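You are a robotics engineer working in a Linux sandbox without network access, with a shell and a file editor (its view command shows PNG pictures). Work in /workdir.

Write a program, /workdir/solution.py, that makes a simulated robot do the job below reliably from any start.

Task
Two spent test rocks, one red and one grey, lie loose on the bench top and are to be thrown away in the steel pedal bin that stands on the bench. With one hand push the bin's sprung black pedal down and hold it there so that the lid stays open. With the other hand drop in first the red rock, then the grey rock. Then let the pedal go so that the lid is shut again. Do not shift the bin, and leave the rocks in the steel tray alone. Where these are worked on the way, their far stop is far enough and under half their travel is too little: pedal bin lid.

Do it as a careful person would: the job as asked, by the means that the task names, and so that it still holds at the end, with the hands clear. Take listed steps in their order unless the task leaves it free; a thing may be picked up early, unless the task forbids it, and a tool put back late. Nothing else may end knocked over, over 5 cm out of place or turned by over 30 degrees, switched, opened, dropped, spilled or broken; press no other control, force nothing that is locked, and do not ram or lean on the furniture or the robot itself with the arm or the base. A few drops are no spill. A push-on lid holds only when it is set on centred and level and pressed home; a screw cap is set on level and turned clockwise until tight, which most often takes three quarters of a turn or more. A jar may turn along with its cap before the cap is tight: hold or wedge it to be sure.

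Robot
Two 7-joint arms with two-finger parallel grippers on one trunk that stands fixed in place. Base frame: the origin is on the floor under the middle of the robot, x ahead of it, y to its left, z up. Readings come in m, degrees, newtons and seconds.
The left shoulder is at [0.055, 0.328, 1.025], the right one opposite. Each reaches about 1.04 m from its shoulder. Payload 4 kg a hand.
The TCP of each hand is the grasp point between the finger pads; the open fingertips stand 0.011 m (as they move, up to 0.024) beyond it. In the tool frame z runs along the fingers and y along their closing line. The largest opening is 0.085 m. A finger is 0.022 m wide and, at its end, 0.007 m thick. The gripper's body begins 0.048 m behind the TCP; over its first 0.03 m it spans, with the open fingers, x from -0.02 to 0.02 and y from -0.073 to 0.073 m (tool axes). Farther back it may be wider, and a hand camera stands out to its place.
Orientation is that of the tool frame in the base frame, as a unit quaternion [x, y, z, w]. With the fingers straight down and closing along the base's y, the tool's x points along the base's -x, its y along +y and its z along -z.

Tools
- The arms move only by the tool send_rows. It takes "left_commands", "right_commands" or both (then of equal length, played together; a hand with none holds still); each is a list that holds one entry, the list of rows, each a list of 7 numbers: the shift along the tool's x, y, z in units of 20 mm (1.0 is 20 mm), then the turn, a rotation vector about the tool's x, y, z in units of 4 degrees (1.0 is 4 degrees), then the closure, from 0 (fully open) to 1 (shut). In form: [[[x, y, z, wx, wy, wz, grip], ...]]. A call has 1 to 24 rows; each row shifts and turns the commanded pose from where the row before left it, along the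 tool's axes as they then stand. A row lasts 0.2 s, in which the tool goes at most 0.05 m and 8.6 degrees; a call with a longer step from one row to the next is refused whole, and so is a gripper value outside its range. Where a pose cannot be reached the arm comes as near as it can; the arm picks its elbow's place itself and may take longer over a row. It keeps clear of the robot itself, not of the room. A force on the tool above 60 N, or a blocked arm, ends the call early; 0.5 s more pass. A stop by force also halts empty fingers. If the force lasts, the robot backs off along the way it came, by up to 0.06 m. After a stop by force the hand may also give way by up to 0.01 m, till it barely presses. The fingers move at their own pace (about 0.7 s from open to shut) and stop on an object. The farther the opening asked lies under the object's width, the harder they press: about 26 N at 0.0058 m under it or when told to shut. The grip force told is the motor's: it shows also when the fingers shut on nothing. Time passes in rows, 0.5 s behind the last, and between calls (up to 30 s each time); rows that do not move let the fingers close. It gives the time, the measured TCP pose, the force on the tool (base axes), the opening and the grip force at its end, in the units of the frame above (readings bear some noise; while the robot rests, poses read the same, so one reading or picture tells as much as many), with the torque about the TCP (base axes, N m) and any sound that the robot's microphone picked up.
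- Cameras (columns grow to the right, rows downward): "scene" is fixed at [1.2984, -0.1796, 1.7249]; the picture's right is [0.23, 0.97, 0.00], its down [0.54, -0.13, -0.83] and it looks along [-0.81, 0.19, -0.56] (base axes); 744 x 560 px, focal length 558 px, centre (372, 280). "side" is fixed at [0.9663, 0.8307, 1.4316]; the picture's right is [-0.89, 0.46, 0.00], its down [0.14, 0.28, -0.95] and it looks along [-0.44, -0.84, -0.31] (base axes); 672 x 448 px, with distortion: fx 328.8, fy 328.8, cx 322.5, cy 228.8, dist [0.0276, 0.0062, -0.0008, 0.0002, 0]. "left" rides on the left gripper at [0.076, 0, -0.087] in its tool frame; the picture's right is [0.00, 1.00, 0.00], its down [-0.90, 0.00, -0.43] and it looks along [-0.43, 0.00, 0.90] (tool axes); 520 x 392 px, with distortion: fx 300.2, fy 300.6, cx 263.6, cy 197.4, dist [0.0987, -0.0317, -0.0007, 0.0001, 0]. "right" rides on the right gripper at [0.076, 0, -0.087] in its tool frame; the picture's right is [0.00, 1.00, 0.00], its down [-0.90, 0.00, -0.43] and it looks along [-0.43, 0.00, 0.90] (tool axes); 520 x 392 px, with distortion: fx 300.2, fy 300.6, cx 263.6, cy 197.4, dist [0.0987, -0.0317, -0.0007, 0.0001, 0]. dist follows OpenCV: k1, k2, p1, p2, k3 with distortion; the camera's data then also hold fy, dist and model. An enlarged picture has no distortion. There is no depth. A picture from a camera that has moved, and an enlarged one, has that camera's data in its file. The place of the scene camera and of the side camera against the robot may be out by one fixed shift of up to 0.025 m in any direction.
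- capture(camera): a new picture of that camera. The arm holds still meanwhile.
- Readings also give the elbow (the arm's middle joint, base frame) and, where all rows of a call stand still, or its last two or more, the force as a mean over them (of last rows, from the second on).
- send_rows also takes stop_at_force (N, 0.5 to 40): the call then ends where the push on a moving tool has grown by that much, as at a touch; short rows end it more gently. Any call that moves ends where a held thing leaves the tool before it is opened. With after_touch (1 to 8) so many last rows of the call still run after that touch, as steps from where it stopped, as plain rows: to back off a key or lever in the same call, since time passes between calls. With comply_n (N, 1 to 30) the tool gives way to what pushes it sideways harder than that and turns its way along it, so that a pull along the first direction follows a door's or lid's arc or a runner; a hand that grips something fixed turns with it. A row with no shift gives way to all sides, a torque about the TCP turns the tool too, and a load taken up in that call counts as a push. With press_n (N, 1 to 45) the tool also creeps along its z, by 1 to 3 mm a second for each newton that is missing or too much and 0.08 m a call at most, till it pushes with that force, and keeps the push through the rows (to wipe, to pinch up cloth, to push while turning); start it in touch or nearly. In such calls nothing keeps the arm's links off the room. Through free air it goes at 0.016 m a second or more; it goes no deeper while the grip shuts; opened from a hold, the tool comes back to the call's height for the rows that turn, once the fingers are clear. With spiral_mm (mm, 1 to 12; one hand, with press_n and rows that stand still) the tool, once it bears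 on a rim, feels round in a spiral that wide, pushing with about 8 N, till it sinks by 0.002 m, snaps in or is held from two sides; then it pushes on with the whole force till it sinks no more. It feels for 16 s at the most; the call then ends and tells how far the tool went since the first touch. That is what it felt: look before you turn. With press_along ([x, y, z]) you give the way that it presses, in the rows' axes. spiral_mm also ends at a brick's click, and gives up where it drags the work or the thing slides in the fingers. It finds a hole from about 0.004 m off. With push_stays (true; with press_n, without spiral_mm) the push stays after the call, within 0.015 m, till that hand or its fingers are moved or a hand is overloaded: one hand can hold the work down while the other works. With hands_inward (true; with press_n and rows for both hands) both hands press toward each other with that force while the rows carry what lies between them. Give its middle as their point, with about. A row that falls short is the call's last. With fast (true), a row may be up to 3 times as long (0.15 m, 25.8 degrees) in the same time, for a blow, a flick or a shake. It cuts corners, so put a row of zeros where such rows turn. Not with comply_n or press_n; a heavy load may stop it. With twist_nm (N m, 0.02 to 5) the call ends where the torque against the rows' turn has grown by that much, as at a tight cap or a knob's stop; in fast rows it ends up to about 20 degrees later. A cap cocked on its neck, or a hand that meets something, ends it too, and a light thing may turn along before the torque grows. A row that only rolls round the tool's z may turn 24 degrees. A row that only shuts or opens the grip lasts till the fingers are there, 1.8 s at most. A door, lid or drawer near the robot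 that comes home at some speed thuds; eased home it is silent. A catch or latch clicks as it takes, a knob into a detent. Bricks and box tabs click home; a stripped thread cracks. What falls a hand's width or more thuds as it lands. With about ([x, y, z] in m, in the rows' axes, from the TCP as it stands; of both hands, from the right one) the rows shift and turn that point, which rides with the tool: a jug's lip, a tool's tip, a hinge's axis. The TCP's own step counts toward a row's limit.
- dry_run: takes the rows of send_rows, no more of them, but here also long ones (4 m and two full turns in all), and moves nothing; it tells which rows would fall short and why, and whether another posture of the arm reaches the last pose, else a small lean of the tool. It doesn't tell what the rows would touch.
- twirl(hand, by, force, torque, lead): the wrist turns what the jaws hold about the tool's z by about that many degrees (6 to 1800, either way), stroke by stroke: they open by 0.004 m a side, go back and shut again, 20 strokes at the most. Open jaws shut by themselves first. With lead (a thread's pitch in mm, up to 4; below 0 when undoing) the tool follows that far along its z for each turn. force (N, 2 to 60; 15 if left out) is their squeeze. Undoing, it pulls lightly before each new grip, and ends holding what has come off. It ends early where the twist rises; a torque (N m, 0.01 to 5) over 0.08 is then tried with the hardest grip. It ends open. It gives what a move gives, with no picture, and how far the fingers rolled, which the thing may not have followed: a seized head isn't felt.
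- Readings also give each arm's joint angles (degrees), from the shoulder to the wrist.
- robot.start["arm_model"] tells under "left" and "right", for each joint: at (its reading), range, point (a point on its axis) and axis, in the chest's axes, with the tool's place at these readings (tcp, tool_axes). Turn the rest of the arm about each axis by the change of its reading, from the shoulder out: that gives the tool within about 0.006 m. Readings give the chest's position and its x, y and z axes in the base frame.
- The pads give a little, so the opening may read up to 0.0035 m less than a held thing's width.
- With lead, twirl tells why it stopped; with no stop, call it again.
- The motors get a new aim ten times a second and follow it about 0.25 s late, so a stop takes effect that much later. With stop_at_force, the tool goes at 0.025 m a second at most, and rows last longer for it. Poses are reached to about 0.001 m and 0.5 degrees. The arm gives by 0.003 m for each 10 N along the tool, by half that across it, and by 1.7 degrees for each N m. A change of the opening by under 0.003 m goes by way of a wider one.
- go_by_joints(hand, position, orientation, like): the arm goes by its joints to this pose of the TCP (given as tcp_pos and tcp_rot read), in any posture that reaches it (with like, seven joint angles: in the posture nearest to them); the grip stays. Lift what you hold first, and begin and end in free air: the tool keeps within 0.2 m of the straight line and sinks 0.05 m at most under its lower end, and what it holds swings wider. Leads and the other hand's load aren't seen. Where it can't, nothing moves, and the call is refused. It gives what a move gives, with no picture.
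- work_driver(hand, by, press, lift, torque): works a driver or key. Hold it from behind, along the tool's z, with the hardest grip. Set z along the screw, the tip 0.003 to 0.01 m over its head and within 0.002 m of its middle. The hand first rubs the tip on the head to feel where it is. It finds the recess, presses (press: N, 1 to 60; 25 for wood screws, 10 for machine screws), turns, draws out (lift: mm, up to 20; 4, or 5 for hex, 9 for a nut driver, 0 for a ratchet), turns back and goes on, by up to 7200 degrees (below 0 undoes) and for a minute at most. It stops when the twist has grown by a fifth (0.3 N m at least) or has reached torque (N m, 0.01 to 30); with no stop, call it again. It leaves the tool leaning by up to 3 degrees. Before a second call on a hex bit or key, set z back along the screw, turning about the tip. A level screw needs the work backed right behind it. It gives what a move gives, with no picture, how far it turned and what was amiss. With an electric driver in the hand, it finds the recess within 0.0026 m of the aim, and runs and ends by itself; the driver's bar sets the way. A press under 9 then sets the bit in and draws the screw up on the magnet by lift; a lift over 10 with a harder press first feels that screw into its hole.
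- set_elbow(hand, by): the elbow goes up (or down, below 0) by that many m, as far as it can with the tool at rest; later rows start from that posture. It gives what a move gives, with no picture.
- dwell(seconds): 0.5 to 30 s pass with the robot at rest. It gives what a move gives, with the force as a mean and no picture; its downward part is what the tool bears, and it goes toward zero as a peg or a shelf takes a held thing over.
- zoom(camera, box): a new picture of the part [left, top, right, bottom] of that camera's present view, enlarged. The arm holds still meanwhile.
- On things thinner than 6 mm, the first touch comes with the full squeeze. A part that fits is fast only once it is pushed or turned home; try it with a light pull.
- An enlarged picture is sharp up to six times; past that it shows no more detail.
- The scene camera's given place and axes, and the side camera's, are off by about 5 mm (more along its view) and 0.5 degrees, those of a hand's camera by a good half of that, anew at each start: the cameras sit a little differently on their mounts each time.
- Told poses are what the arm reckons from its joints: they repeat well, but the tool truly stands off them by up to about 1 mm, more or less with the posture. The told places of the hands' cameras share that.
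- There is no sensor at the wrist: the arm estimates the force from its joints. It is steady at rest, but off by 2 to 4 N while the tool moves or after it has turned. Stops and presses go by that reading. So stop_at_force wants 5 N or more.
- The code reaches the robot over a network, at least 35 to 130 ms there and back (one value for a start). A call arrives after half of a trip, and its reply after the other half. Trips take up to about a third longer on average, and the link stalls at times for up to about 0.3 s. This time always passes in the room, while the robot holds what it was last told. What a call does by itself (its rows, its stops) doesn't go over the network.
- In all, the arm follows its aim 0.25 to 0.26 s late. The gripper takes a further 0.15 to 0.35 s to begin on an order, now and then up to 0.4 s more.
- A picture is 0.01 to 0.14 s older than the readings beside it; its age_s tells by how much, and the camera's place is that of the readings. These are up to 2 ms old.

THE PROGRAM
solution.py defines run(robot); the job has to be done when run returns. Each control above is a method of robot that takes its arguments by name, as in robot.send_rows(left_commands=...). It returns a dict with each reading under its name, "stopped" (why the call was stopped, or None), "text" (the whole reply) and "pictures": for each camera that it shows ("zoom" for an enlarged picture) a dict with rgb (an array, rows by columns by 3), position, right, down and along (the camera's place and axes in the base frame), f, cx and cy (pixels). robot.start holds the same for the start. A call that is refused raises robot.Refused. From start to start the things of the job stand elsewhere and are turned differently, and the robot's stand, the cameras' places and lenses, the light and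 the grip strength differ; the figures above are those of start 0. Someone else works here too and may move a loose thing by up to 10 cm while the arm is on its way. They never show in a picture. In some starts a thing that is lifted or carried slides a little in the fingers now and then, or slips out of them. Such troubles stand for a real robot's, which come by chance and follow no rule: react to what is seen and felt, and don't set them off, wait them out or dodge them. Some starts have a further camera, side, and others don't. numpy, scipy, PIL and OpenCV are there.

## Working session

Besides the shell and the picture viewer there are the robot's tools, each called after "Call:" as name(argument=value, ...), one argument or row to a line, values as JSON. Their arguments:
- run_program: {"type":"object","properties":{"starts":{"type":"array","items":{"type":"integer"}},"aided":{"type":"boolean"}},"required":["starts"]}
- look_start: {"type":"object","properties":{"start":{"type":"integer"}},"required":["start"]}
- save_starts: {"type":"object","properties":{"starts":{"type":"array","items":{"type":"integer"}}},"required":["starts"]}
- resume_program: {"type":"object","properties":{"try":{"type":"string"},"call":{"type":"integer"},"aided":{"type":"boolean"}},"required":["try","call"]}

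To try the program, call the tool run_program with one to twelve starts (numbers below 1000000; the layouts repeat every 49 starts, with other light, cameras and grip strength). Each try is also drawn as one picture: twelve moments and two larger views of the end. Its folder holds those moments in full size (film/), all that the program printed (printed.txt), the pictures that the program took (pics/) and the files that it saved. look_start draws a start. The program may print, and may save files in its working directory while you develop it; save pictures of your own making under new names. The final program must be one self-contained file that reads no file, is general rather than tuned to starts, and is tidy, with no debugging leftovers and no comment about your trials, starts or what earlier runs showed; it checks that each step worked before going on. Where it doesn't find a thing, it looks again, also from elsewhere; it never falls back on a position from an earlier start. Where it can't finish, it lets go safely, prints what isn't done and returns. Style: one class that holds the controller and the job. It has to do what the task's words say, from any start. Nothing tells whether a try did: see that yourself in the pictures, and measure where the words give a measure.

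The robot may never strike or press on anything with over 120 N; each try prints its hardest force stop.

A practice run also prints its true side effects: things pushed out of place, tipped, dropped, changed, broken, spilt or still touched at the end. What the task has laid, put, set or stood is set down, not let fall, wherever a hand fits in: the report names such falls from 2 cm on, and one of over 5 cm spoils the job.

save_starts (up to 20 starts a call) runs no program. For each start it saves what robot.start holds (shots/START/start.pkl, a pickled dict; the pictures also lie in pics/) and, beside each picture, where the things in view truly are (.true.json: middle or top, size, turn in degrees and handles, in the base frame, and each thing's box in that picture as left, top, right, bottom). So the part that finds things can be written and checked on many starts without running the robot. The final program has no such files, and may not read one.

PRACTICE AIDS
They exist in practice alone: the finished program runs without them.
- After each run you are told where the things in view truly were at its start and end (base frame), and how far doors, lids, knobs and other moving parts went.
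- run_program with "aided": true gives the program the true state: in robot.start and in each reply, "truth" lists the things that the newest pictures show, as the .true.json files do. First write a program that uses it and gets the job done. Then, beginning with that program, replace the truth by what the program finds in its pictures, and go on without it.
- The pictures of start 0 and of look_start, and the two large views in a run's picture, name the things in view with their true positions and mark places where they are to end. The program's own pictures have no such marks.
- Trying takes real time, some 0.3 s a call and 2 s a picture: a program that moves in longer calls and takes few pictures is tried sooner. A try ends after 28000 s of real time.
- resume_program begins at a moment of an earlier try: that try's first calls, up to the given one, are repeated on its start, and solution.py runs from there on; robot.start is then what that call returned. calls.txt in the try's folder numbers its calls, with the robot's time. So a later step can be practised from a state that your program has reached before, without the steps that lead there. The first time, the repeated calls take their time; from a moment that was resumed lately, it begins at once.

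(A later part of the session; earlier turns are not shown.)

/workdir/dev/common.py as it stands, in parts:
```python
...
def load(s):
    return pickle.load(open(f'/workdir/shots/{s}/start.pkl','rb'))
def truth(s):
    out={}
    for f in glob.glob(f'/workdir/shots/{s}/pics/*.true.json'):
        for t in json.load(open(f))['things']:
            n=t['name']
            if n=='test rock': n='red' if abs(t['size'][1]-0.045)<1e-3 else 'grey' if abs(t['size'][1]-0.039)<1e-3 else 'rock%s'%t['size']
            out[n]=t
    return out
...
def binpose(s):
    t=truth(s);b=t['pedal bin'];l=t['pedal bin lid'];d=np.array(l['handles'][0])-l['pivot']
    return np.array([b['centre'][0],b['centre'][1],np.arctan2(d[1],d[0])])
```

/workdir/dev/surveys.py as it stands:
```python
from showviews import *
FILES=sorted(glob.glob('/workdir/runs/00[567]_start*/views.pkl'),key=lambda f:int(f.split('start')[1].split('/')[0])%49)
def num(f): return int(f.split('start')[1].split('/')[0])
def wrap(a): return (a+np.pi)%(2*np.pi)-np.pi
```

```bash
cd /workdir && cat src/40_move.py src/50_see.py
```

```text
    # ---------------------------------------------------------------- moving

    def command(self, control, **arguments):
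        """Call one of the robot's controls, keep its readings and notice a rock that has gone."""
        reply = getattr(self.robot, control)(**arguments)
        self.state = {**self.state, **reply}
        if self.carrier and reply["stopped"]:
            self.state = {**self.state, **self.robot.dwell(seconds=1.0)}
        if self.carrier and self.state[self.carrier + "_gripper_width"] < 0.02:
            self.opening[self.carrier], self.carrier = 0.0, None
        return reply

    def closure(self, hand):
        return 1.0 if self.carrier == hand else float(np.clip(1 - self.opening[hand] / WIDE_OPEN, 0, 1))

    def shift(self, hand, step, speed, **options):
        """Move the tool in a straight line by step. True if nothing stopped it."""
        count = max(1, int(np.ceil(np.linalg.norm(step) / (0.2 * speed))))
        row = (step @ self.pose(hand)[1] / count / 0.02).tolist() + [0.0, 0.0, 0.0]
        while count > 0:
            rows = [row + [self.closure(hand)]] * min(count, 24)
            if self.command("send_rows", **{hand + "_commands": [rows]}, **options)["stopped"]:
                return False
            count -= 24
        return True

    def slide(self, hand, place, speed, **options):
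        """Move the tool in a straight line to place. True if it got there."""
        return (self.shift(hand, place - self.pose(hand)[0], speed, **options)
                and np.linalg.norm(place - self.pose(hand)[0]) < 0.006)

    def set_opening(self, hand, opening):
        """Open or shut the fingers, and wait for them."""
        self.opening[hand] = opening
        self.command("send_rows", **{hand + "_commands": [[[0.0] * 6 + [self.closure(hand)]] * 4]})
        return self.state[hand + "_gripper_width"]

    def legs(self, hand, start, end, world):
        """Split a straight way in joint space into legs that the robot follows as they are."""
        roomy = self.gap(hand, self.between(start, end), world).min() > 0.04
        for count in range(int(np.abs(end - start).max() / (1.0 if roomy else 0.45)) + 1, 20):
            postures = np.linspace(start, end, 2 * count + 1)
            places = self.forward(hand, postures)[0]
            bow = places[1::2] - (places[:-1:2] + places[2::2]) / 2
            if np.linalg.norm(bow, axis=1).max() < 0.06 and bow[:, 2].min() > -0.02:
                break
        return postures[2::2]

    def travel(self, hand, goal):
        """Take the arm through free air to the posture goal. False if it didn't get there."""
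        carrier = self.carrier
        for _ in range(3):
            world = self.world(hand)
            path = self.route(hand, self.joints(hand), goal, world)
            if path is None:
                return False
            postures = [posture for start, end in zip(path, path[1:])
                        for posture in self.legs(hand, start, end, world)]
            if all(self.go_to(hand, posture) and self.carrier == carrier for posture in postures):
                return True
            if self.carrier != carrier:
                return False
        return False

    def go_to(self, hand, posture):
        """One leg by the joints. The arm has its own liking for the elbow, which is made up for."""
        places, frames, _, _ = self.forward(hand, posture[None])
        like = posture
        for _ in range(3):
            try:
                reply = self.command("go_by_joints", hand=hand, position=places[0].tolist(),
                                     orientation=Rotation.from_matrix(frames[0]).as_quat().tolist(),
                                     like=np.degrees(like).tolist())
            except self.robot.Refused:
                return False
            miss = self.joints(hand) - posture
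            if reply["stopped"] or np.abs(miss).max() > 0.35:
                return False
            if np.abs(miss).max() < 0.04:
                break
            like = like - miss
        return True

    # ---------------------------------------------------------------- looking

    def look(self, camera):
        picture = self.robot.capture(camera=camera)["pictures"][camera]
        balls = np.vstack([POST] + [self.standing_arm(hand) for hand in HANDS])
        balls[:, 3] += 0.001 if camera in HANDS else 0.015
        view = {**make_view(picture, balls), "camera": camera}
        if camera in self.tint:
            label_pixels(view, self.tint[camera])
        return view

    def look_at(self, hands, target, direction, distance):
        """Take the best placed of these hands' cameras to where it sees the target, and look."""
        plans = {hand: self.plan_look(hand, target, direction, distance) for hand in hands}
        hand = min(hands, key=lambda hand: plans[hand]["cost"])
        if plans[hand]["gap"] > 0.02 and self.travel(hand, plans[hand]["postures"][0]):
            return [self.look(hand)]
        return []

    def lift_cameras(self, rise, turn):
        """Lift both hands straight up and turn them by a rotation vector in the base frame."""
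        count, commands = 10, {}
        for hand in HANDS:
            frame, step = self.pose(hand)[1], np.array(turn) / count
            rows = []
            for _ in range(count):
                rows.append([*(rise / count * UP @ frame / 0.02).tolist(),
                             *(np.degrees(step @ frame) / 4).tolist(), self.closure(hand)])
                frame = Rotation.from_rotvec(step).as_matrix() @ frame
            commands[hand + "_commands"] = [rows]
        self.command("send_rows", **commands)

    def go_to_lookout(self, *hands):
        """Take the hands back to where they first looked from. False if one didn't get there."""
        return all([np.abs(self.joints(hand) - self.lookout[hand]).max() < 0.1
                    or self.travel(hand, self.lookout[hand]) for hand in hands])

    def spot_bin(self, views):
        """Where the bin's black foot and rim show best in the views, and by what lead."""
        step = 0.006
        centres = np.stack(np.meshgrid(np.arange(0.2, 1.05, step), np.arange(-0.9, 0.9, step),
                                       indexing="ij"), -1)
        bands = (((0.125, 0.787), (0.142, BENCH_Z), (0.122, 0.818)),
                 ((0.125, 1.113), (0.122, 1.096), (0.112, 1.134)))
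        score = sum(ndimage.maximum_filter(black_band_score(view, centres, band),
                                           3 if view["camera"] in HANDS else 11)
                    for view in views for band in bands)
        score = ndimage.gaussian_filter(score, 1)
        centre = centres.reshape(-1, 2)[score.argmax()]
        return centre, score.max() - score[np.linalg.norm(centres - centre, axis=-1) > 0.09].max()


    def turn_bin(self, centre):
        """The pose near the centre at which the bin's pedal shows best."""
        offsets = np.linspace(-0.012, 0.012, 5)
        poses = np.stack(np.meshgrid(centre[0] + offsets, centre[1] + offsets,
                                     np.radians(np.arange(-180, 180, 4))), -1).reshape(-1, 3)
        return poses[sum(bin_score(view, poses, 0.009) for view in self.views).argmax()]

    def fit_bin(self, pose):
        """Refine the bin's pose on the edges in the hand cameras' views; near views count most."""
        pedal = from_bin_frame(np.array([PEDAL_MIDDLE, 0.0, PEDAL_Z]), pose)
        for margin in (0.009, 0.006, 0.004, 0.003):
            poses = pose + margin * self.random.normal(size=(300, 3)) * [0.8, 0.8, 6.0]
            score = sum(bin_score(view, poses, margin) / np.sum((view["position"] - pedal) ** 2)
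                        for view in self.views)
            pose = poses[np.argsort(score)[-12:]].mean(0)
        return pose

    def in_sight(self, view, points):
        """Pixels of the points, and whether the line of sight passes clear of the bin and its pedal."""
        pixels, seen = project(view, points)
        eye = view["position"]
        seen &= ~behind_bin(eye, landing(eye, points, BENCH_Z), self.bin, 0.132, 1.16)
        return pixels, seen & (pedal_distance(landing(eye, points, PEDAL_Z - 0.005), self.bin) > 0.01)

    def outline_bench(self):
        """Find the bench top's outline, and the floor beyond it."""
        for hand in HANDS:
            views = [view for view in self.views if view["camera"] == hand]
            self.tint[hand] = bench_tint(views, self.bin)
            for view in views:
                label_pixels(view, self.tint[hand])
        grid = level_grid(MAP_ORIGIN[:2], MAP_ORIGIN[:2] + CELL * np.array(MAP_SHAPE[:2]), CELL, BENCH_Z)
        bench, grey, count = np.zeros((3,) + MAP_SHAPE[:2])
        for view in self.views:
            pixels, seen = self.in_sight(view, grid)
            bench += seen * sample(view["bench"], pixels)
            grey += seen * sample(view["grey"], pixels)
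            count += seen
        top = ndimage.binary_opening(bench > 0.6 * count + 0.2, np.ones((3, 3)))
        labels, _ = ndimage.label(top)
        sizes = np.bincount(labels[top])
        cells = grid[top & (sizes[labels] > 0.2 * sizes.max()), :2].astype(np.float32)
        corners = cv2.approxPolyDP(cv2.convexHull(cells), 1.2 * CELL, True)[:, 0]
        sides = np.roll(corners, -1, 0) - corners
        inward = unit(sides[:, ::-1] * [-1, 1])
        front = (np.linalg.norm(sides, axis=1) * ((corners * inward).sum(1) > 0)).argmax()
        depth, along = (grid[..., :2] - corners[front]) @ inward[front], grid[..., :2] @ unit(sides[front])
        ends = corners @ unit(sides[front])
        self.inland = np.min([depth, along - ends.min(), ends.max() - along], 0) + CELL / 2
        self.floor = (depth < CELL) | (self.inland < 2 * CELL) & ndimage.binary_closing(
            top | (grey > 0.5 * count), np.ones((5, 5)))

    def measure_rock(self, view, name, near):
        """The rock's middle and its widths, if the view shows a blob of its size and shape there."""
        step = 0.0012
        grid = level_grid(near[:2] - 0.07, near[:2] + 0.07, step, ROCK_Z)
        likeness = rock_likeness(view, *self.in_sight(view, grid), step)[name]
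        mask = cv2.GaussianBlur(likeness, (0, 0), 1.5) > 0.45
        labels, count = ndimage.label(ndimage.binary_opening(ndimage.binary_fill_holes(mask), iterations=3))
        overlap = np.bincount(labels[np.linalg.norm(grid - near, axis=-1) < 0.015], minlength=count + 1)[1:]
        if not overlap.any():
            return None
        points = grid[labels == overlap.argmax() + 1]
        spans = points @ heading(np.linspace(0, np.pi, 36, endpoint=False)).T
        widths = np.ptp(spans, axis=0)
        filled = len(points) * step ** 2 / cv2.contourArea(cv2.convexHull(points[:, :2].astype(np.float32)))
        if not (0.027 < widths.min() < 0.054 and 0.038 < widths.max() < 0.07 and filled > 0.88):
            return None
        return {"place": points.mean(0), "hold": 1.5 * (widths - widths.min())}

    def find_rock(self, name, views):
        """The rock of this colour as the views show it, or None."""
        step, score, count = 0.004, 0, 0
        grid = level_grid((0.1, -0.95), (1.05, 0.95), step, ROCK_Z)
        core, ring = (0, 0.015 / step), (0.032 / step, 0.046 / step)
        for view in views:
            pixels, valid = self.in_sight(view, grid)
            likeness = rock_likeness(view, pixels, valid, step)[name]
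            whole = ring_mean(valid, *core) > 0.85
            valid &= self.edge_distance(landing(view["position"], grid, BENCH_Z)) > 0
            bare = valid * sample(view["bench"], pixels) * (1 - likeness)
            alone = ring_mean(bare, *ring) / (ring_mean(valid, *ring) + 0.03)
            score, count = score + whole * ring_mean(likeness, *core) * alone ** 2, count + whole
        reach = np.min([np.linalg.norm(grid - self.chain[hand]["point"][1], axis=-1) for hand in HANDS], 0)
        score *= (reach < 0.94) * (self.edge_distance(grid) > -CELL) / (count + 0.7)
        if self.clutter is not None:
            score *= self.clutter_distance(grid) > 0.01
        for _ in range(4):
            best = np.unravel_index(score.argmax(), score.shape)
            if score[best] < 0.25:
                break
            ranked = sorted(views, key=lambda view: unit(grid[best] - view["position"])[2])
            rocks = [rock for view in ranked if (rock := self.measure_rock(view, name, grid[best]))]
            if len(rocks) >= 0.4 * count[best]:
                return {**rocks[0], "place": np.median([rock["place"] for rock in rocks], 0)}
            score[np.linalg.norm(grid - grid[best], axis=-1) < 0.04] = 0
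        return None

    def map_clutter(self):
        """Carve the space over the bench with every line of sight that ends on bare bench."""
        levels = BENCH_Z + np.arange(0, CLUTTER_HEIGHT, CELL)
        base = level_grid(MAP_ORIGIN[:2], MAP_ORIGIN[:2] + CELL * np.array(MAP_SHAPE[:2]), CELL, 0.0)
        voxels = base[:, :, None] + levels[:, None] * UP
        free, full = np.zeros((2,) + voxels.shape[:-1])
        for view in self.views:
            eye = view["position"]
            ends = landing(eye, voxels, BENCH_Z)
            pixels, seen = self.in_sight(view, ends)
            seen &= self.edge_distance(ends) > 2 * CELL
            for rock in self.rocks.values():
                seen &= unit(voxels - eye) @ unit(rock["place"] - eye) < np.cos(
                    (ROCK_RADIUS + 0.008) / np.linalg.norm(rock["place"] - eye))
            bare = sample(cv2.erode(view["bench"], np.ones((5, 5))), pixels) > 0.5
            free, full = free + seen * bare, full + seen * ~bare
        clear = (free[..., 0] >= np.maximum(0.5 * full[..., 0], 1)) | self.floor
        clear |= np.linalg.norm(base[..., :2] - self.bin[:2], axis=-1) < 0.15
        clear |= pedal_distance(base, self.bin) < 0.025
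        for rock in self.rocks.values():
            clear |= np.linalg.norm((base - rock["place"])[..., :2], axis=-1) < ROCK_RADIUS + 0.012
        footprint = ndimage.binary_opening(~clear, np.ones((4, 4)))
        overhang = ndimage.binary_dilation(footprint, iterations=4)
        taken = (free < 0.26 * full + 0.1) & ((full >= 3) & overhang[..., None] | footprint[..., None])
        height = np.max(taken * np.arange(1, len(levels) + 1), -1)
        self.height = height
        solid = np.arange(MAP_SHAPE[2]) < height[..., None]
        self.clutter = CELL * (ndimage.distance_transform_edt(~solid) - 0.3)

    def mouth_darkness(self, view):
        """The share of the bin's mouth that looks black, as it does under an open lid, or None."""
        spots = np.vstack([radius * heading(np.linspace(-1.9, 1.9, 20)) for radius in (0.03, 0.06, 0.09)])
        pixels, seen = project(view, from_bin_frame(spots + RIM_Z * UP, self.bin))
        return np.percentile(np.exp(sample(view["light"], pixels)[seen]) - 12, [10, 30, 50, 70, 90]).round() if seen.sum() > 10 else None

    def find_bin(self):
        """Find the bin from afar, then look round it until its pedal has been seen from close by."""
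        views = [self.look(camera) for camera in self.robot.start["pictures"]]
        for swivel in (0.5, -1.0, 0.5, None):
            centre, lead = self.spot_bin(views)
            if lead > 1.0:
                break
            if swivel is None:
                raise Stuck("the bin was not found")
            self.lift_cameras(0.01, swivel * UP)
            views += [self.look(hand) for hand in HANDS]
        self.views = [view for view in views if view["camera"] in HANDS]
        self.bin = np.r_[centre, np.pi]
        foot, away = np.r_[centre, BENCH_Z], unit(np.r_[centre, 0.0])
        axes = np.array([away, np.cross(UP, away)])
        for hand in HANDS:
            self.go_to_lookout(OTHER[hand])
            for offset, slant in SIGHTS[hand]:
                self.views += self.look_at([hand], foot + offset @ axes, slant @ axes - UP, 0.53)
        ring = np.c_[np.tile(centre, (24, 1)), np.radians(np.arange(0, 360, 15))]
        for attempt in range(6):
            self.bin = self.fit_bin(self.turn_bin(centre))
            match = max(pedal_score(view, self.bin[None], 0.006)[0][0] for view in self.views)
            if attempt and match > 0.7:
                return
            cover = sum(pedal_score(view, ring, 0.006)[1] for view in self.views)
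            outward = heading(self.bin[2] if attempt % 2 == 0 and match > 0.4 else ring[cover.argmin(), 2])
            self.views += self.look_at(HANDS, foot + PEDAL_END * outward, -0.5 * outward - UP, 0.42)
        raise Stuck("the pedal was not found")

    def search_for(self, name, hands):
        """Look for a rock where it was last, then over all of the bench within reach."""
        around = self.last_place.get(name, np.r_[self.bin[:2], ROCK_Z]) * [1, 1, 0] + ROCK_Z * UP
        spots = level_grid((0.2, -0.9), (1.0, 0.9), 0.04, ROCK_Z).reshape(-1, 3)
        spots = spots[(self.edge_distance(spots) > 0) & (self.clutter_distance(spots + 0.2 * UP) > 0)
                      & (np.linalg.norm((spots - self.bin)[:, :2], axis=1) > BIN_RADIUS + 0.02)]
        effort, views = np.linalg.norm(spots - around, axis=1), []
        for _ in range(10):
            spot = spots[effort.argmin()]
            effort += 0.25 * (np.linalg.norm(spots - spot, axis=1) < 0.08)
            for view in self.look_at(hands, spot, 0.35 * unit(np.r_[self.bin[:2], ROCK_Z] - spot) - UP, 0.45):
                effort += 0.4 * self.in_sight(view, spots)[1]
                views.append(view)
                rock = self.find_rock(name, views[-1:])
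                if rock:
                    self.rocks[name] = rock
                    return views
        return []

    def survey(self):
        """Find the bin and both rocks, and map what else stands on the bench."""
        self.clutter = None
        self.find_bin()
        self.outline_bench()
        self.rocks = {name: rock for name in ROCKS if (rock := self.find_rock(name, self.views))}
        for name in ROCKS:
            if name not in self.rocks:
                self.views += self.search_for(name, HANDS)
            if name not in self.rocks:
                raise Stuck(f"the {name} rock was not found")
        self.map_clutter()
```

```bash
cd /workdir && cat src/90_job.py dev/tail_log.py dev/build.py; ls runs | tail -30; ls dev
```

```text
    # ---------------------------------------------------------------- the pedal

    def best_of(self, planner, *arguments, **changes):
        """The planner's best stroke, searched for harder while it is cramped."""
        plans = []
        for effort in (1, 2, 4):
            plans.append(planner(*arguments, effort=effort, **changes))
            if plans[-1]["gap"] >= GOOD_GAP:
                break
        return min(plans, key=lambda plan: plan["cost"])

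    def tread_options(self, hand, rocks):
        """Strokes for this hand on the pedal, each with the work that it leaves to the other."""
        other = OTHER[hand]

        def work(arm):
            return [self.best_of(self.plan_drop, other, arm=arm)] + [
                self.best_of(self.plan_pick, other, rock, arm=arm, lid=LID_OPEN, rocks=[]) for rock in rocks]

        arm = self.standing_arm(other)[-5:]
        for _ in range(2):
            tread = self.best_of(self.plan_tread, hand, arm=arm, rocks=rocks)
            if tread["gap"] < LEAST_GAP:
                return
            plans = [tread] + work(self.standing_arm(hand, tread["postures"][-1], 0.0))
            yield hand, tread, sum(plan["cost"] for plan in plans), min(plan["gap"] for plan in plans)
            postures = np.vstack([plan["postures"][[0, -1]] for plan in work(self.standing_arm(hand)[-5:])])
            arm = self.standing_arm(other, postures, ROCK_OPENING)

    def choose_tread(self, hands, rocks):
        """The hand and the stroke for the pedal that leave most room to fetch and drop these rocks."""
        options = []
        for option in (option for hand in hands for option in self.tread_options(hand, rocks)):
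            options.append(option)
            if option[3] >= GOOD_GAP:
                break
        options = [option for option in options if option[3] >= LEAST_GAP]
        return min(options, key=lambda option: option[2])[:2] if options else (None, None)

    def step_aside(self, hand, **changes):
        """Move the hand out of the way, if it is near to what the changes bring."""
        if self.gap(hand, self.joints(hand)[None], self.world(hand, **changes))[0] > 0.04:
            return True
        plan = self.plan_aside(hand, **changes)
        return plan["gap"] > GOOD_GAP and self.travel(hand, plan["postures"][0])

    def pedal_is_down(self, bottom):
        """Press on in small steps until the pedal bears on its stop, at the height it should."""
        hand = self.treader
        for _ in range(9):
            height = self.pose(hand)[0][2] - bottom[2]
            if height < -0.006 or self.state[hand + "_ft_force"][2] > PEDAL_FORCE and height < 0.005:
                return height >= -0.006
            if self.state[hand + "_ft_force"][2] > 2.5 * PEDAL_FORCE or not self.shift(hand, -0.002 * UP, 0.01):
                break
        return False

    def tread(self, plan):
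        """Push the pedal down with the shut fingers and hold it there. False if that didn't work."""
        hand = self.treader
        self.set_opening(hand, 0.0)
        way = np.vstack([np.linspace(self.joints(hand), plan["postures"][0], 4), plan["postures"][-1]])
        if not (self.step_aside(self.picker, arm=self.standing_arm(hand, way), lid=LID_SWING)
                and self.travel(hand, plan["postures"][0])):
            return False
        spot = into_bin_frame(plan["points"][-1], plan["bin"])
        self.views.append(self.look(hand))
        self.bin = self.fit_bin(self.bin)
        offset = from_bin_frame(spot, self.bin) - plan["points"][-1]
        self.treading = start, over, bottom = [point + offset for point in plan["points"]]
        if (self.slide(hand, over, 0.025, stop_at_force=TOUCH_FORCE)
                and self.shift(hand, bottom - over, 0.015, stop_at_force=2.2 * PEDAL_FORCE)
                and self.pedal_is_down(bottom)):
            return True
        self.let_pedal_go()
        return False

    def let_pedal_go(self):
        """Ease the pedal up so that the lid comes home softly, and draw the hand back."""
        hand, (start, over, bottom) = self.treader, self.treading
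        self.step_aside(self.picker, lid=LID_SWING)
        rise = bottom[2] + PEDAL_TRAVEL - self.pose(hand)[0][2]
        for length, speed in ((rise - 0.008, 0.012), (min(rise, 0.008) + 0.006, 0.002)):
            if length > 0:
                self.shift(hand, length * UP, speed)
        self.treading = None
        self.slide(hand, over, 0.05)
        self.slide(hand, start, 0.08)

    # ---------------------------------------------------------------- the rocks

    def fetch(self, name):
        """Pick a rock up off the bench. False if it can't be found or got at as things stand."""
        hand = self.picker
        for _ in range(7):
            if self.treading and not self.pedal_is_down(self.treading[-1]):
                return False
            self.set_opening(hand, ROCK_OPENING)
            if name not in self.rocks and not self.search_for(name, [hand]):
                return False
            plan = self.best_of(self.plan_pick, hand, self.rocks[name])
            if plan["gap"] < LEAST_GAP or not self.travel(hand, plan["postures"][0]):
                return False
            if self.pinch(name, plan):
                return True
        return False

    def pinch(self, name, plan):
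        """Go down on the rock, looking on the way whether it still lies there, grip it and lift it."""
        hand, planned = self.picker, self.rocks.pop(name)
        self.last_place[name] = planned["place"]
        for point in plan["points"][1:]:
            rock = self.find_rock(name, [self.look(hand)])
            offset = np.full(3, np.inf) if rock is None else rock["place"] - planned["place"]
            if np.linalg.norm(offset) > 0.016 or not self.slide(hand, point + offset, 0.025,
                                                                stop_at_force=TOUCH_FORCE):
                break
        else:
            if self.set_opening(hand, 0.0) > 0.025:
                self.carrier = hand
            else:
                self.set_opening(hand, ROCK_OPENING)
        self.slide(hand, plan["points"][0], 0.06)
        if rock and not self.carrier:
            self.rocks[name] = rock
        return self.carrier == hand

    def drop(self, name):
        """Carry the held rock into the bin's mouth and let it go. False if it didn't go in."""
        hand = self.picker
        plan = self.best_of(self.plan_drop, hand)
        if plan["gap"] < LEAST_GAP:
            raise Stuck("the bin's mouth is out of reach")
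        entered = self.travel(hand, plan["postures"][0])
        if entered:
            self.mouth_darkness(self.look(hand))
            if not self.pedal_is_down(self.treading[-1]):
                self.let_pedal_go()
                return False
            if self.slide(hand, plan["points"][-1], 0.025, stop_at_force=TOUCH_FORCE):
                self.carrier = None
                self.set_opening(hand, ROCK_OPENING)
        place = self.last_place[name] = self.pose(hand)[0]
        if entered:
            self.slide(hand, plan["points"][0], 0.06)
        return not self.carrier and np.linalg.norm(place[:2] - self.bin[:2]) < 0.075

    def dispose(self, name, plan):
        """Get one rock into the bin. It is picked up first only where the treading arm would bar it."""
        later = ROCKS[ROCKS.index(name) + 1:]
        early = plan is not None and self.barred(name, plan)
        for _ in range(8):
            if not self.treading and (self.carrier or not early):
                if plan is None:
                    _, plan = self.choose_tread([self.treader], [self.rocks[other] for other in later])
                if plan is None:
                    raise Stuck("the pedal is out of reach")
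                self.tread(plan)
                plan = None
            elif self.carrier:
                if self.drop(name):
                    return
            elif not self.fetch(name):
                if not self.treading:
                    raise Stuck(f"the {name} rock could not be picked up")
                self.let_pedal_go()
                self.go_to_lookout(self.treader)
                early = True
        raise Stuck(f"the {name} rock did not go in after several attempts")

    def barred(self, name, plan):
        """Whether this stroke on the pedal and the picking of this rock get in each other's way."""
        world = self.world(self.treader, arm=POST, lid=LID_SWING, opening=0.0, touching="pedal")
        if self.gap(self.treader, plan["postures"], world).min() < min(plan["gap"], GOOD_GAP) - 0.001:
            return True
        arm = self.standing_arm(self.treader, plan["postures"][-1], 0.0)
        return self.plan_pick(self.picker, self.rocks[name], arm=arm, lid=LID_OPEN)["gap"] < GOOD_GAP

    # ---------------------------------------------------------------- the job

    def do_job(self):
        self.lift_cameras(0.17, (0.0, -0.3, 0.0))
        self.lookout = {hand: self.joints(hand) for hand in HANDS}
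        try:
            self.survey()
            self.treader, plan = self.choose_tread(HANDS, [self.rocks[name] for name in ROCKS[1:]])
            if plan is None:
                raise Stuck("the pedal is out of reach")
            self.picker = OTHER[self.treader]
            for name in ROCKS:
                self.dispose(name, plan)
                plan = None
        except Stuck as reason:
            print("Not done:", reason)
        if self.treading:
            self.let_pedal_go()
        self.go_to_lookout(*HANDS)
        self.mouth_darkness(self.look("scene"))
        self.mouth_darkness(self.look(self.treader))


def run(robot):
    RockDisposal(robot).do_job()
import pickle, time, traceback, sys
LOG=open('log.txt','w')
def fmt(x):
    if isinstance(x,dict):
        if 'gap' in x: return 'gap %.3f cost %.3f genes %s'%(x['gap'],x['cost'],np.round(x['genes'],3).tolist())
        if 'place' in x: return 'rock %s'%np.round(x['place'][:2],3).tolist()
        return 'view' if 'rgb' in x else 'dict'
    if isinstance(x,np.ndarray): return str(np.round(x,3).tolist()) if x.size<8 else 'arr'
    if isinstance(x,(list,tuple)): return '['+', '.join(fmt(y) for y in x[:6])+']'
    if isinstance(x,float): return '%.3f'%x
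    return str(x)
class Dev(RockDisposal):
    depth=0;calls=0
    def note(self,*a): print('%6.1f %3d'%(self.state['t'],self.calls),'  '*self.depth+' '.join(map(str,a)),file=LOG,flush=True)
    def command(self,control,**k):
        r=super().command(control,**k);self.calls+=1
        extra=[l for l in r['text'].split('\n') if 'heard' in l]
        if r['stopped'] or extra:
            self.note('!!',control,r['stopped'],extra,[(np.round(r[h+'_tcp_pos'],3).tolist(),r[h+'_ft_force'],r[h+'_gripper_width']) for h in HANDS])
            if r['stopped']: print('STOP t=%.0f'%r['t'],str(r['stopped'])[:90])
        return r
    def look(self,camera):
        v=super().look(camera);self.calls+=1
        self.raw.append((camera,{k:v[k] for k in('rgb','position','right','down','along','f','fy','cx','cy','dist')},{k:x for k,x in self.state.items() if k not in('pictures','text','arm_model','truth')}))
        self.note('look',camera,'#%d'%(len(self.raw)-1));return v
def wrap(name):
    f=getattr(Dev,name)
    def g(self,*a,**k):
        big=name in('survey','find_bin','tread','fetch','pinch','drop','let_pedal_go','search_for','choose_tread','dispose','step_aside')
        if big: self.note('>',name,*[fmt(x) for x in a if isinstance(x,str)])
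        self.depth+=big
        try: r=f(self,*a,**k)
        finally: self.depth-=big
        if name not in('slide','travel','go_to') or not r: self.note(name,*[fmt(x) for x in a if isinstance(x,str)],k.get('effort',''),'->',fmt(r))
        if name=='pedal_is_down': self.note('  height %.4f'%(self.pose(self.treader)[0][2]-a[0][2]),self.state[self.treader+'_ft_force'])
        return r
    setattr(Dev,name,g)
for n in 'survey find_bin spot_bin fit_bin find_rock tread fetch pinch drop let_pedal_go search_for choose_tread dispose step_aside plan_tread plan_pick plan_drop plan_aside barred mouth_darkness pedal_is_down slide travel go_to set_opening'.split(): wrap(n)
def run(robot):
    J=Dev(robot);J.raw=[]
    try: J.do_job()
    finally: pickle.dump((robot.start,J.raw),open('views.pkl','wb'))
import glob,sys
core=''.join(open(f).read() for f in sorted(glob.glob('/workdir/src/*.py')))
open('/workdir/dev/core.py','w').write(core)
if len(sys.argv)>1:
    tail='' if sys.argv[1]=='final' else '\n\n'+open(sys.argv[1]).read()
    open('/workdir/solution.py','w').write(core+tail)
006_start62
007_start63
007_start65
007_start68
007_start70
007_start72
007_start73
007_start74
007_start75
007_start78
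007_start79
007_start83
007_start86
008_start0
009_start0
009_start1
009_start3
009_start5
010_start12
010_start19
010_start21
010_start23
010_start24
010_start25
010_start26
010_start29
010_start30
010_start34
010_start35
010_start4
a.png
b.png
binc.py
build.py
camvar.py
common.py
core.py
f1.txt
f2.txt
face.py
feas.py
fp.py
geo.py
grid.py
hard.py
kin.py
m1.png
m2.png
m3.png
mapt.py
maskv.py
mont.py
ov.py
pedv.py
redv.py
rockt.py
rv.py
scat.py
showviews.py
summ.py
sumrun.py
surveys.py
tail_like.py
tail_log.py
tail_survey.py
tintv.py
```

```bash
cd /workdir && cat runs/010_start19/log.txt | cut -c1-170; echo; cat runs/010_start35/log.txt | cut -c1-170; cat dev/showviews.py dev/mapt.py dev/rv.py dev/common.py; ls runs/010_start19
```

```text
   2.6   1 > survey
   2.6   1   > find_bin
   2.6   2     look scene #0
   2.6   3     look right #1
   2.6   4     look left #2
   2.6   5     look side #3
   2.6   5     spot_bin  -> [[0.68, -0.282], 2.550919]
  14.4  14     look right #4
  18.5  17     look right #5
  35.9  28     look left #6
  38.6  31     look left #7
  47.2  36     look left #8
  47.2  36     fit_bin  -> [0.681, -0.28, -0.798]
  59.7  43     look right #9
  59.7  43     fit_bin  -> [0.679, -0.278, -0.793]
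  59.7  43   find_bin  -> None
  59.7  43   find_rock red  -> rock [0.496, 0.191]
  59.7  43   find_rock grey  -> rock [0.616, 0.301]
  59.7  43 survey  -> None
  59.7  43 > choose_tread
  59.7  43   plan_tread right 1 -> gap 0.025 cost 0.013 genes [0.161, -0.005, -1.207, 0.767, -1.744]
  59.7  43   plan_drop left 1 -> gap -0.015 cost 0.085 genes [0.033, 0.022, 0.007, -1.516, 1.342, 3.144, 0.054]
  59.7  43   plan_drop left 2 -> gap -0.009 cost 0.079 genes [0.021, 0.052, -0.023, -1.554, 1.499, -2.812, 0.023]
  59.7  43   plan_drop left 4 -> gap -0.013 cost 0.090 genes [-0.053, 0.013, -0.022, 0.149, 1.498, 2.757, 0.005]
  59.7  43   plan_pick left 1 -> gap 0.054 cost 0.005 genes [-1.831, -0.283, 0.014]
  59.7  43   plan_drop left 1 -> gap -0.018 cost 0.088 genes [0.008, 0.039, 0.035, -1.579, 1.238, 0.401, 0.431]
  59.7  43   plan_drop left 2 -> gap -0.019 cost 0.087 genes [-0.003, 0.036, 0.046, -1.571, 1.377, 2.952, 0.519]
  59.7  43   plan_drop left 4 -> gap -0.012 cost 0.083 genes [0.03, 0.049, -0.013, -1.562, 1.5, -3.221, 0.117]
  59.7  43   plan_pick left 1 -> gap 0.055 cost 0.005 genes [-1.831, -0.291, 0.008]
  59.7  43   plan_tread right 1 -> gap 0.026 cost 0.014 genes [0.161, -0.017, -1.243, 0.798, -1.796]
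  59.7  43   plan_drop left 1 -> gap -0.025 cost 0.096 genes [0.048, 0.026, 0.049, -1.39, 1.103, -3.599, 0.005]
  59.7  43   plan_drop left 2 -> gap -0.012 cost 0.085 genes [0.042, 0.036, -0.012, -1.555, 1.498, 0.21, 0.383]
  59.7  43   plan_drop left 4 -> gap -0.007 cost 0.075 genes [0.011, 0.056, -0.022, -1.647, 1.479, -2.832, 0.042]
  59.7  43   plan_pick left 1 -> gap 0.055 cost 0.005 genes [-1.823, -0.29, 0.022]
  59.7  43   plan_drop left 1 -> gap -0.013 cost 0.083 genes [0.045, 0.029, 0.007, -1.515, 1.333, 3.209, 0.251]
  59.7  43   plan_drop left 2 -> gap -0.010 cost 0.079 genes [0.054, 0.019, -0.004, -1.426, 1.382, 0.223, 0.074]
  59.7  43   plan_drop left 4 -> gap -0.018 cost 0.086 genes [0.003, 0.036, 0.05, -1.611, 1.498, 0.207, 0.722]
  59.7  43   plan_pick left 1 -> gap 0.055 cost 0.005 genes [-1.834, -0.294, 0.014]
  59.7  43   plan_tread left 1 -> gap -1.000 cost 1.672 genes [0.167, -0.0, 2.295, 1.332, 3.897]
  59.7  43   plan_tread left 2 -> gap -1.000 cost 1.720 genes [0.148, 0.037, -2.3, 1.29, 1.749]
  59.7  43   plan_tread left 4 -> gap -1.000 cost 1.177 genes [0.161, -0.015, 2.3, 1.027, -3.684]
  59.7  43 choose_tread  -> [None, None]
 114.5  61 look scene #10
 114.5  61 mouth_darkness  -> [131.0, 157.0, 183.0, 222.0, 249.0]

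   2.6   1 > survey
   2.6   1   > find_bin
   2.6   2     look scene #0
   2.6   3     look right #1
   2.6   4     look left #2
   2.6   5     look side #3
   2.6   5     spot_bin  -> [[0.752, -0.156], 2.7056882]
  12.9  12     look right #4
  15.4  14     look right #5
  33.8  27     look left #6
  36.0  29     look left #7
  40.1  32     look left #8
  40.1  32     fit_bin  -> [0.746, -0.148, 0.098]
  46.7  36     look left #9
  46.7  36     fit_bin  -> [0.745, -0.149, 0.102]
  46.7  36   find_bin  -> None
  46.7  36   find_rock red  -> rock [0.633, 0.034]
  46.7  36   find_rock grey  -> rock [0.534, 0.142]
  46.7  36 survey  -> None
  46.7  36 > choose_tread
  46.7  36   plan_tread right 1 -> gap -0.016 cost 0.085 genes [0.153, -0.03, -2.157, 1.028, -1.289]
  46.7  36   plan_tread right 2 -> gap -0.016 cost 0.085 genes [0.16, -0.022, -2.161, 1.115, -1.36]
  46.7  36   plan_tread right 4 -> gap -0.016 cost 0.085 genes [0.157, -0.032, -2.182, 1.001, -1.323]
  46.7  36   plan_tread left 1 -> gap -0.013 cost 0.082 genes [0.165, 0.035, 2.145, 0.96, -4.0]
  46.7  36   plan_tread left 2 -> gap -0.016 cost 0.079 genes [0.158, 0.019, 2.093, 0.995, 1.334]
  46.7  36   plan_tread left 4 -> gap -0.016 cost 0.081 genes [0.152, 0.025, 2.082, 0.941, 1.291]
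  46.7  36 choose_tread  -> [None, None]
  70.1  47 look scene #10
  70.1  47 mouth_darkness  -> [149.0, 213.0, 251.0, 254.0, 255.0]
import sys,pickle,cv2,numpy as np
from common import *
from core import *
class R:
    def __init__(s,st): s.start=st
def load_views(path):
    st,raw=pickle.load(open(path,'rb'))[:2];J=RockDisposal(R(st));V=[]
    for cam,p,state in raw:
        J.state=state;J.robot.capture=lambda camera,p=p:{"pictures":{camera:p}};V.append(J.look(cam))
    J.views=V
    return J
if __name__=='__main__':
    rows=[]
    for f in sys.argv[1:]:
        J=load_views(f+'/views.pkl');ims=[]
        for v in J.views[4:]:
            im=v['rgb'][:,:,::-1].copy();m=(v['robot']<5).astype(np.uint8)
            cv2.drawContours(im,cv2.findContours(m,cv2.RETR_LIST,cv2.CHAIN_APPROX_NONE)[0],-1,(0,255,0),1)
            ims.append(cv2.resize(im,(273,206),interpolation=cv2.INTER_AREA))
        ims+=[ims[0]*0]*(7-len(ims));rows.append(np.hstack(ims[:7]))
    cv2.imwrite('/workdir/dev/a.png',np.vstack(rows))
from surveys import *
import time
ims=[];sel=[int(a) for a in sys.argv[1:]]
for f in FILES:
    if sel and num(f) not in sel: continue
    J=load_views(f);s=num(f)%49;J.bin=binpose(s);J.views=[v for v in J.views if v['camera'] in HANDS];T=truth(s)
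    t=time.time();J.outline_bench();o=[]
    for n in ROCKS:
        r=J.find_rock(n,J.views)
        if r: J.rocks[n]=r;o.append('%s err %2.0f w %s %s'%(n,1000*np.linalg.norm((r['place']-T[n]['centre'])[:2]),np.round(r['w'],3),np.round(r['dbg'],2)))
        else: o.append(n+' NONE')
    t1=time.time();J.map_clutter();print(s,round(t1-t,1),round(time.time()-t1,1),' | '.join(o))
    im=cv2.applyColorMap((J.height*15).astype(np.uint8),cv2.COLORMAP_JET);im[J.height==0]=255;im[(J.height==0)&(J.inland<0)]=190
    im=cv2.resize(im,None,fx=3,fy=3,interpolation=0);c=lambda p:(int((p[1]+1.05)*300+1),int(p[0]*300+1))
    cv2.circle(im,c(J.bin),37,(0,0,0));cv2.circle(im,c(from_bin_frame(np.array([.156,0,0]),J.bin)),7,(0,0,0),-1)
    for n in ROCKS: cv2.circle(im,c(T[n]['centre']),7,(0,0,255) if n=='red' else (90,90,90),-1)
    cv2.putText(im,str(num(f)),(3,24),0,.8,(0,255,0),2);ims.append(im)
ims+=[ims[0]*0]*2
cv2.imwrite('a.png',np.vstack([np.hstack(ims[i:i+3]) for i in range(0,min(len(ims)-2,12),3)]))
import sys,pickle,cv2,numpy as np,glob
ims=[]
for a in sys.argv[1:]:
    d,ks=a.split(':');raw=pickle.load(open(sorted(glob.glob(f'/workdir/runs/*{d}/views.pkl'))[-1],'rb'))[1]
    for k in ks.split(','):
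        im=cv2.resize(raw[int(k)][1]['rgb'][:,:,::-1],(390,294),interpolation=cv2.INTER_AREA);cv2.putText(im,d+' #'+k,(3,16),0,.55,(0,255,0),2);ims.append(im)
ims+=[ims[0]*0]*(-len(ims)%4)
cv2.imwrite('/workdir/dev/a.png',np.vstack([np.hstack(ims[i:i+4]) for i in range(0,len(ims),4)]))
import pickle,json,glob,os
import numpy as np
def load(s):
    return pickle.load(open(f'/workdir/shots/{s}/start.pkl','rb'))
def truth(s):
    out={}
    for f in glob.glob(f'/workdir/shots/{s}/pics/*.true.json'):
        for t in json.load(open(f))['things']:
            n=t['name']
            if n=='test rock': n='red' if abs(t['size'][1]-0.045)<1e-3 else 'grey' if abs(t['size'][1]-0.039)<1e-3 else 'rock%s'%t['size']
            out[n]=t
    return out
def starts(): return sorted(int(x) for x in os.listdir('/workdir/shots'))
import cv2
def project(c,P):
    d=np.asarray(P,float)-c['position'];z=d@c['along'];zz=np.maximum(z,1e-3)
    x=(d@c['right'])/zz;y=(d@c['down'])/zz
    k1,k2,p1,p2,k3=c.get('dist',np.zeros(5));r2=np.minimum(x*x+y*y,2.0);g=1+r2*(k1+r2*(k2+r2*k3))
    u=x*g+2*p1*x*y+p2*(r2+2*x*x);v=y*g+p1*(r2+2*y*y)+2*p2*x*y
    uv=np.stack([c['cx']+c['f']*u,c['cy']+c.get('fy',c['f'])*v],-1)
    h,w=c['rgb'].shape[:2]
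    return uv,(z>.02)&(uv[...,0]>0)&(uv[...,0]<w-1)&(uv[...,1]>0)&(uv[...,1]<h-1)
def binpose(s):
    t=truth(s);b=t['pedal bin'];l=t['pedal bin lid'];d=np.array(l['handles'][0])-l['pivot']
    return np.array([b['centre'][0],b['centre'][1],np.arctan2(d[1],d[0])])
calls.txt
film
film.png
log.txt
pics
printed.txt
solution.py
views.pkl
```

```bash
cd /workdir/dev && cat feas.py hard.py | head -80; python3 - <<'E'
from common import *
for s in range(39):
    T=truth(s);b=binpose(s);st=load(s)
    print(s,np.round(b[:2],3),round(np.degrees(b[2])),'red',np.round(T['red']['centre'][:2],3) if 'red' in T else None,'grey',np.round(T['grey']['centre'][:2],3) if 'grey' in T else None,np.round(st['chest position'],3))
T=truth(35)
for n,t in T.items(): print(n,t.get('centre'),t.get('size'),t.get('turn'),[k for k in t])
E
```

```text
import sys,time
from common import *
import core
from core import *
class R:
    def __init__(s,st): s.start=st
for s in map(int,sys.argv[1:]):
    J=RockDisposal(R(load(s)));t=truth(s);J.bin=binpose(s)
    J.rocks={n:{'place':np.r_[t[n]['centre'][:2],ROCK_Z],'hold':np.zeros(4),'opening':0.08} for n in ROCKS}
    J.clutter=np.full(MAP_SHAPE,.3)
    t0=time.time();out=[]
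    for h in HANDS:
        o=OTHER[h];none=np.zeros((0,4))
        p=J.plan_tread(h,arm=none,rocks=[])
        if p['gap']<0.004: out.append(f"{h[0]} tread {p['gap']:.3f}");continue
        arm=J.standing_arm(h,p['postures'][-1],0.)
        d=J.plan_drop(o,arm=arm)
        g=[J.plan_pick(o,J.rocks[n],arm=arm,lid=LID_OPEN) for n in ROCKS]
        out.append(f"{h[0]} tread {p['gap']:.3f} c{p['cost']:.3f} tilt {np.degrees(p['genes'][3]):.0f} drop {d['gap']:.3f} dep {d['genes'][2]:.2f} red {g[0]['gap']:.3f} grey {g[1]['gap']:.3f}")
    print(s,int(np.degrees(J.bin[2])),' | '.join(out),'%.0fs'%(time.time()-t0),flush=True)
import sys,time
from common import *
import core
from core import *
class R:
    def __init__(s,st): s.start=st
def tread(self,hand,opening,effort,lat=.040,outmax=.171):
    w=opening/2
    tips=np.array([(x,s*(w+y),fingertip_reach(opening)) for x in(-.011,.011) for y in(0,.007) for s in((-1,1) if opening==0 else (1,))])
    def describe(genes):
        out,across,azimuth,tilt,roll=genes.T
        frames=aim_down(azimuth+self.bin[2]+np.pi,tilt,roll)
        corners=tips@frames.transpose(0,2,1);lowest=corners[...,2].min(1)
        weights=np.exp((lowest[:,None]-corners[...,2])/.002)
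        contact=(corners*weights[...,None]).sum(1)/weights.sum(1,keepdims=True);contact[:,2]=lowest
        touch=from_bin_frame(np.c_[out,across,np.full(len(out),PEDAL_Z)],self.bin)-contact
        return [touch+.012*UP,touch-PEDAL_TRAVEL*UP],frames,0*out+(opening>0)*np.maximum(frames[:,2,1]*opening-.012,0)*5
    world=self.world(hand,lid=LID_SWING,opening=opening,touching='pedal',arm=np.zeros((0,4)),rocks=[])
    return self.search(hand,world,[(.16,outmax),(-lat,-.02),(-2.5,-1.6),(.8,1.5),(-4,4)],describe,None,effort)
for s in map(int,sys.argv[1:]):
    J=RockDisposal(R(load(s)));J.bin=binpose(s);J.clutter=np.full(MAP_SHAPE,.3)
    for op in(0.,.04,.085):
      for k in range(2):
        p=tread(J,"right",op,4,.042,.173)
        g=p['genes'];print(s,op,'gap %.4f'%p['gap'],g[:2].round(3),np.degrees(g[2:]).round(),np.degrees(p['postures'][-1]).round(),flush=True)
0 [ 0.708 -0.168] -168 red [0.442 0.249] grey [0.618 0.338] [-0.    -0.     1.025]
1 [ 0.624 -0.212] -133 red [0.424 0.084] grey [0.497 0.236] [-0.    -0.     1.025]
2 [ 0.646 -0.197] 79 red [0.481 0.119] grey [0.563 0.305] [-0.     0.     1.025]
3 [ 0.67  -0.344] -90 red [ 0.512 -0.169] grey [0.648 0.009] [-0.    -0.     1.025]
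4 [ 0.383 -0.66 ] 166 red [ 0.47  -0.373] grey [ 0.573 -0.281] [-0.     0.     1.025]
5 [ 0.731 -0.042] 104 red [0.563 0.178] grey [0.587 0.452] [ 0.    -0.     1.025]
6 [ 0.729 -0.05 ] -90 red [0.555 0.079] grey [0.466 0.332] [0.    0.    1.025]
7 [ 0.714 -0.007] 176 red [0.524 0.206] grey [0.622 0.403] [-0.    -0.     1.025]
8 [ 0.714 -0.133] 176 red [0.457 0.264] grey [0.58  0.512] [0.    0.    1.025]
9 [ 0.673 -0.192] 174 red [0.622 0.032] grey [0.579 0.384] [-0.    -0.     1.025]
10 [ 0.674 -0.255] -165 red [0.428 0.092] grey [0.554 0.257] [-0.    -0.     1.025]
11 [ 0.72  -0.279] -90 red [ 0.682 -0.059] grey [0.697 0.202] [-0.     0.     1.025]
12 [ 0.681 -0.083] 96 red [ 0.472 -0.04 ] grey [0.537 0.204] [0.    0.    1.025]
13 [ 0.638 -0.206] -97 red [ 0.383 -0.076] grey [0.578 0.159] [-0.    -0.     1.025]
14 [0.624 0.059] -115 red [0.493 0.302] grey [0.4   0.361] [0.    0.    1.025]
15 [ 0.67  -0.249] -90 red [ 0.624 -0.022] grey [0.606 0.216] [-0.    -0.     1.025]
16 [ 0.738 -0.15 ] -90 red [0.661 0.015] grey [0.611 0.199] [-0.     0.     1.025]
17 [ 0.738 -0.176] 122 red [0.503 0.1  ] grey [0.541 0.368] [-0.     0.     1.025]
18 [ 0.608 -0.15 ] -90 red [0.589 0.058] grey [0.437 0.324] [ 0.    -0.     1.025]
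19 [ 0.678 -0.28 ] -45 red [0.497 0.195] grey [0.619 0.303] [0.    0.    1.025]
20 [ 0.626 -0.216] 133 red [0.431 0.024] grey [0.394 0.124] [-0.     0.     1.025]
21 [ 0.614 -0.1  ] -90 red [0.632 0.088] grey [0.62  0.351] [-0.    -0.     1.025]
22 [ 0.737 -0.132] -176 red [0.598 0.102] grey [0.614 0.273] [ 0.    -0.     1.025]
23 [ 0.713 -0.1  ] -90 red [0.641 0.068] grey [0.818 0.314] [-0.     0.     1.025]
24 [ 0.625 -0.204] -178 red [ 0.42  -0.175] grey [0.506 0.08 ] [ 0.    -0.     1.025]
25 [ 0.685 -0.274] -8 red [0.656 0.079] grey [0.5   0.311] [-0.    -0.     1.025]
26 [ 0.689 -0.225] 57 red [0.861 0.056] grey [0.813 0.269] [-0.     0.     1.025]
27 [ 0.647 -0.171] -66 red [0.523 0.036] grey [0.574 0.214] [-0.    -0.     1.025]
28 [ 0.579 -0.1  ] -90 red [0.493 0.374] grey [0.479 0.444] [-0.    -0.     1.025]
29 [ 0.675 -0.221] -6 red [0.604 0.079] grey [0.652 0.207] [-0.    -0.     1.025]
30 [ 0.682 -0.151] 30 red [0.464 0.202] grey [0.516 0.35 ] [-0.    -0.     1.025]
31 [ 0.688 -0.078] -150 red [0.594 0.195] grey [0.564 0.407] [-0.     0.     1.025]
32 [ 0.62 -0.32] -90 red [ 0.38  -0.023] grey [0.51 0.07] [ 0.    -0.     1.025]
33 [ 0.694 -0.193] -115 red [0.528 0.267] grey [0.515 0.345] [ 0.    -0.     1.025]
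34 [ 0.64 -0.23] 29 red [0.535 0.142] grey [0.609 0.261] [ 0.    -0.     1.025]
35 [ 0.745 -0.149] 6 red [0.634 0.034] grey [0.533 0.138] [-0.    -0.     1.025]
36 [ 0.672 -0.002] -172 red [0.436 0.099] grey [0.56 0.27] [-0.    -0.     1.025]
37 [ 0.765 -0.071] 78 red [0.573 0.08 ] grey [0.678 0.341] [ 0.    -0.     1.025]
38 [ 0.719 -0.288] 77 red [ 0.523 -0.059] grey [0.622 0.071] [0.    0.    1.025]
pedal bin lid [0.746, -0.149, 1.138] None None ['name', 'centre', 'handles', 'moves', 'axis', 'pivot', 'now', 'shut_open']
red [0.634, 0.034, 0.789] [0.048, 0.045, 0.028] None ['name', 'centre', 'size', 'yaw', 'tilt', 'foot_top_z', 'box']
pedal bin [0.745, -0.149, 0.947] [0.25, 0.25, 0.345] None ['name', 'centre', 'size', 'yaw', 'tilt', 'foot_top_z', 'box']
grey [0.533, 0.138, 0.789] [0.049, 0.039, 0.029] None ['name', 'centre', 'size', 'yaw', 'tilt', 'foot_top_z', 'box']
```

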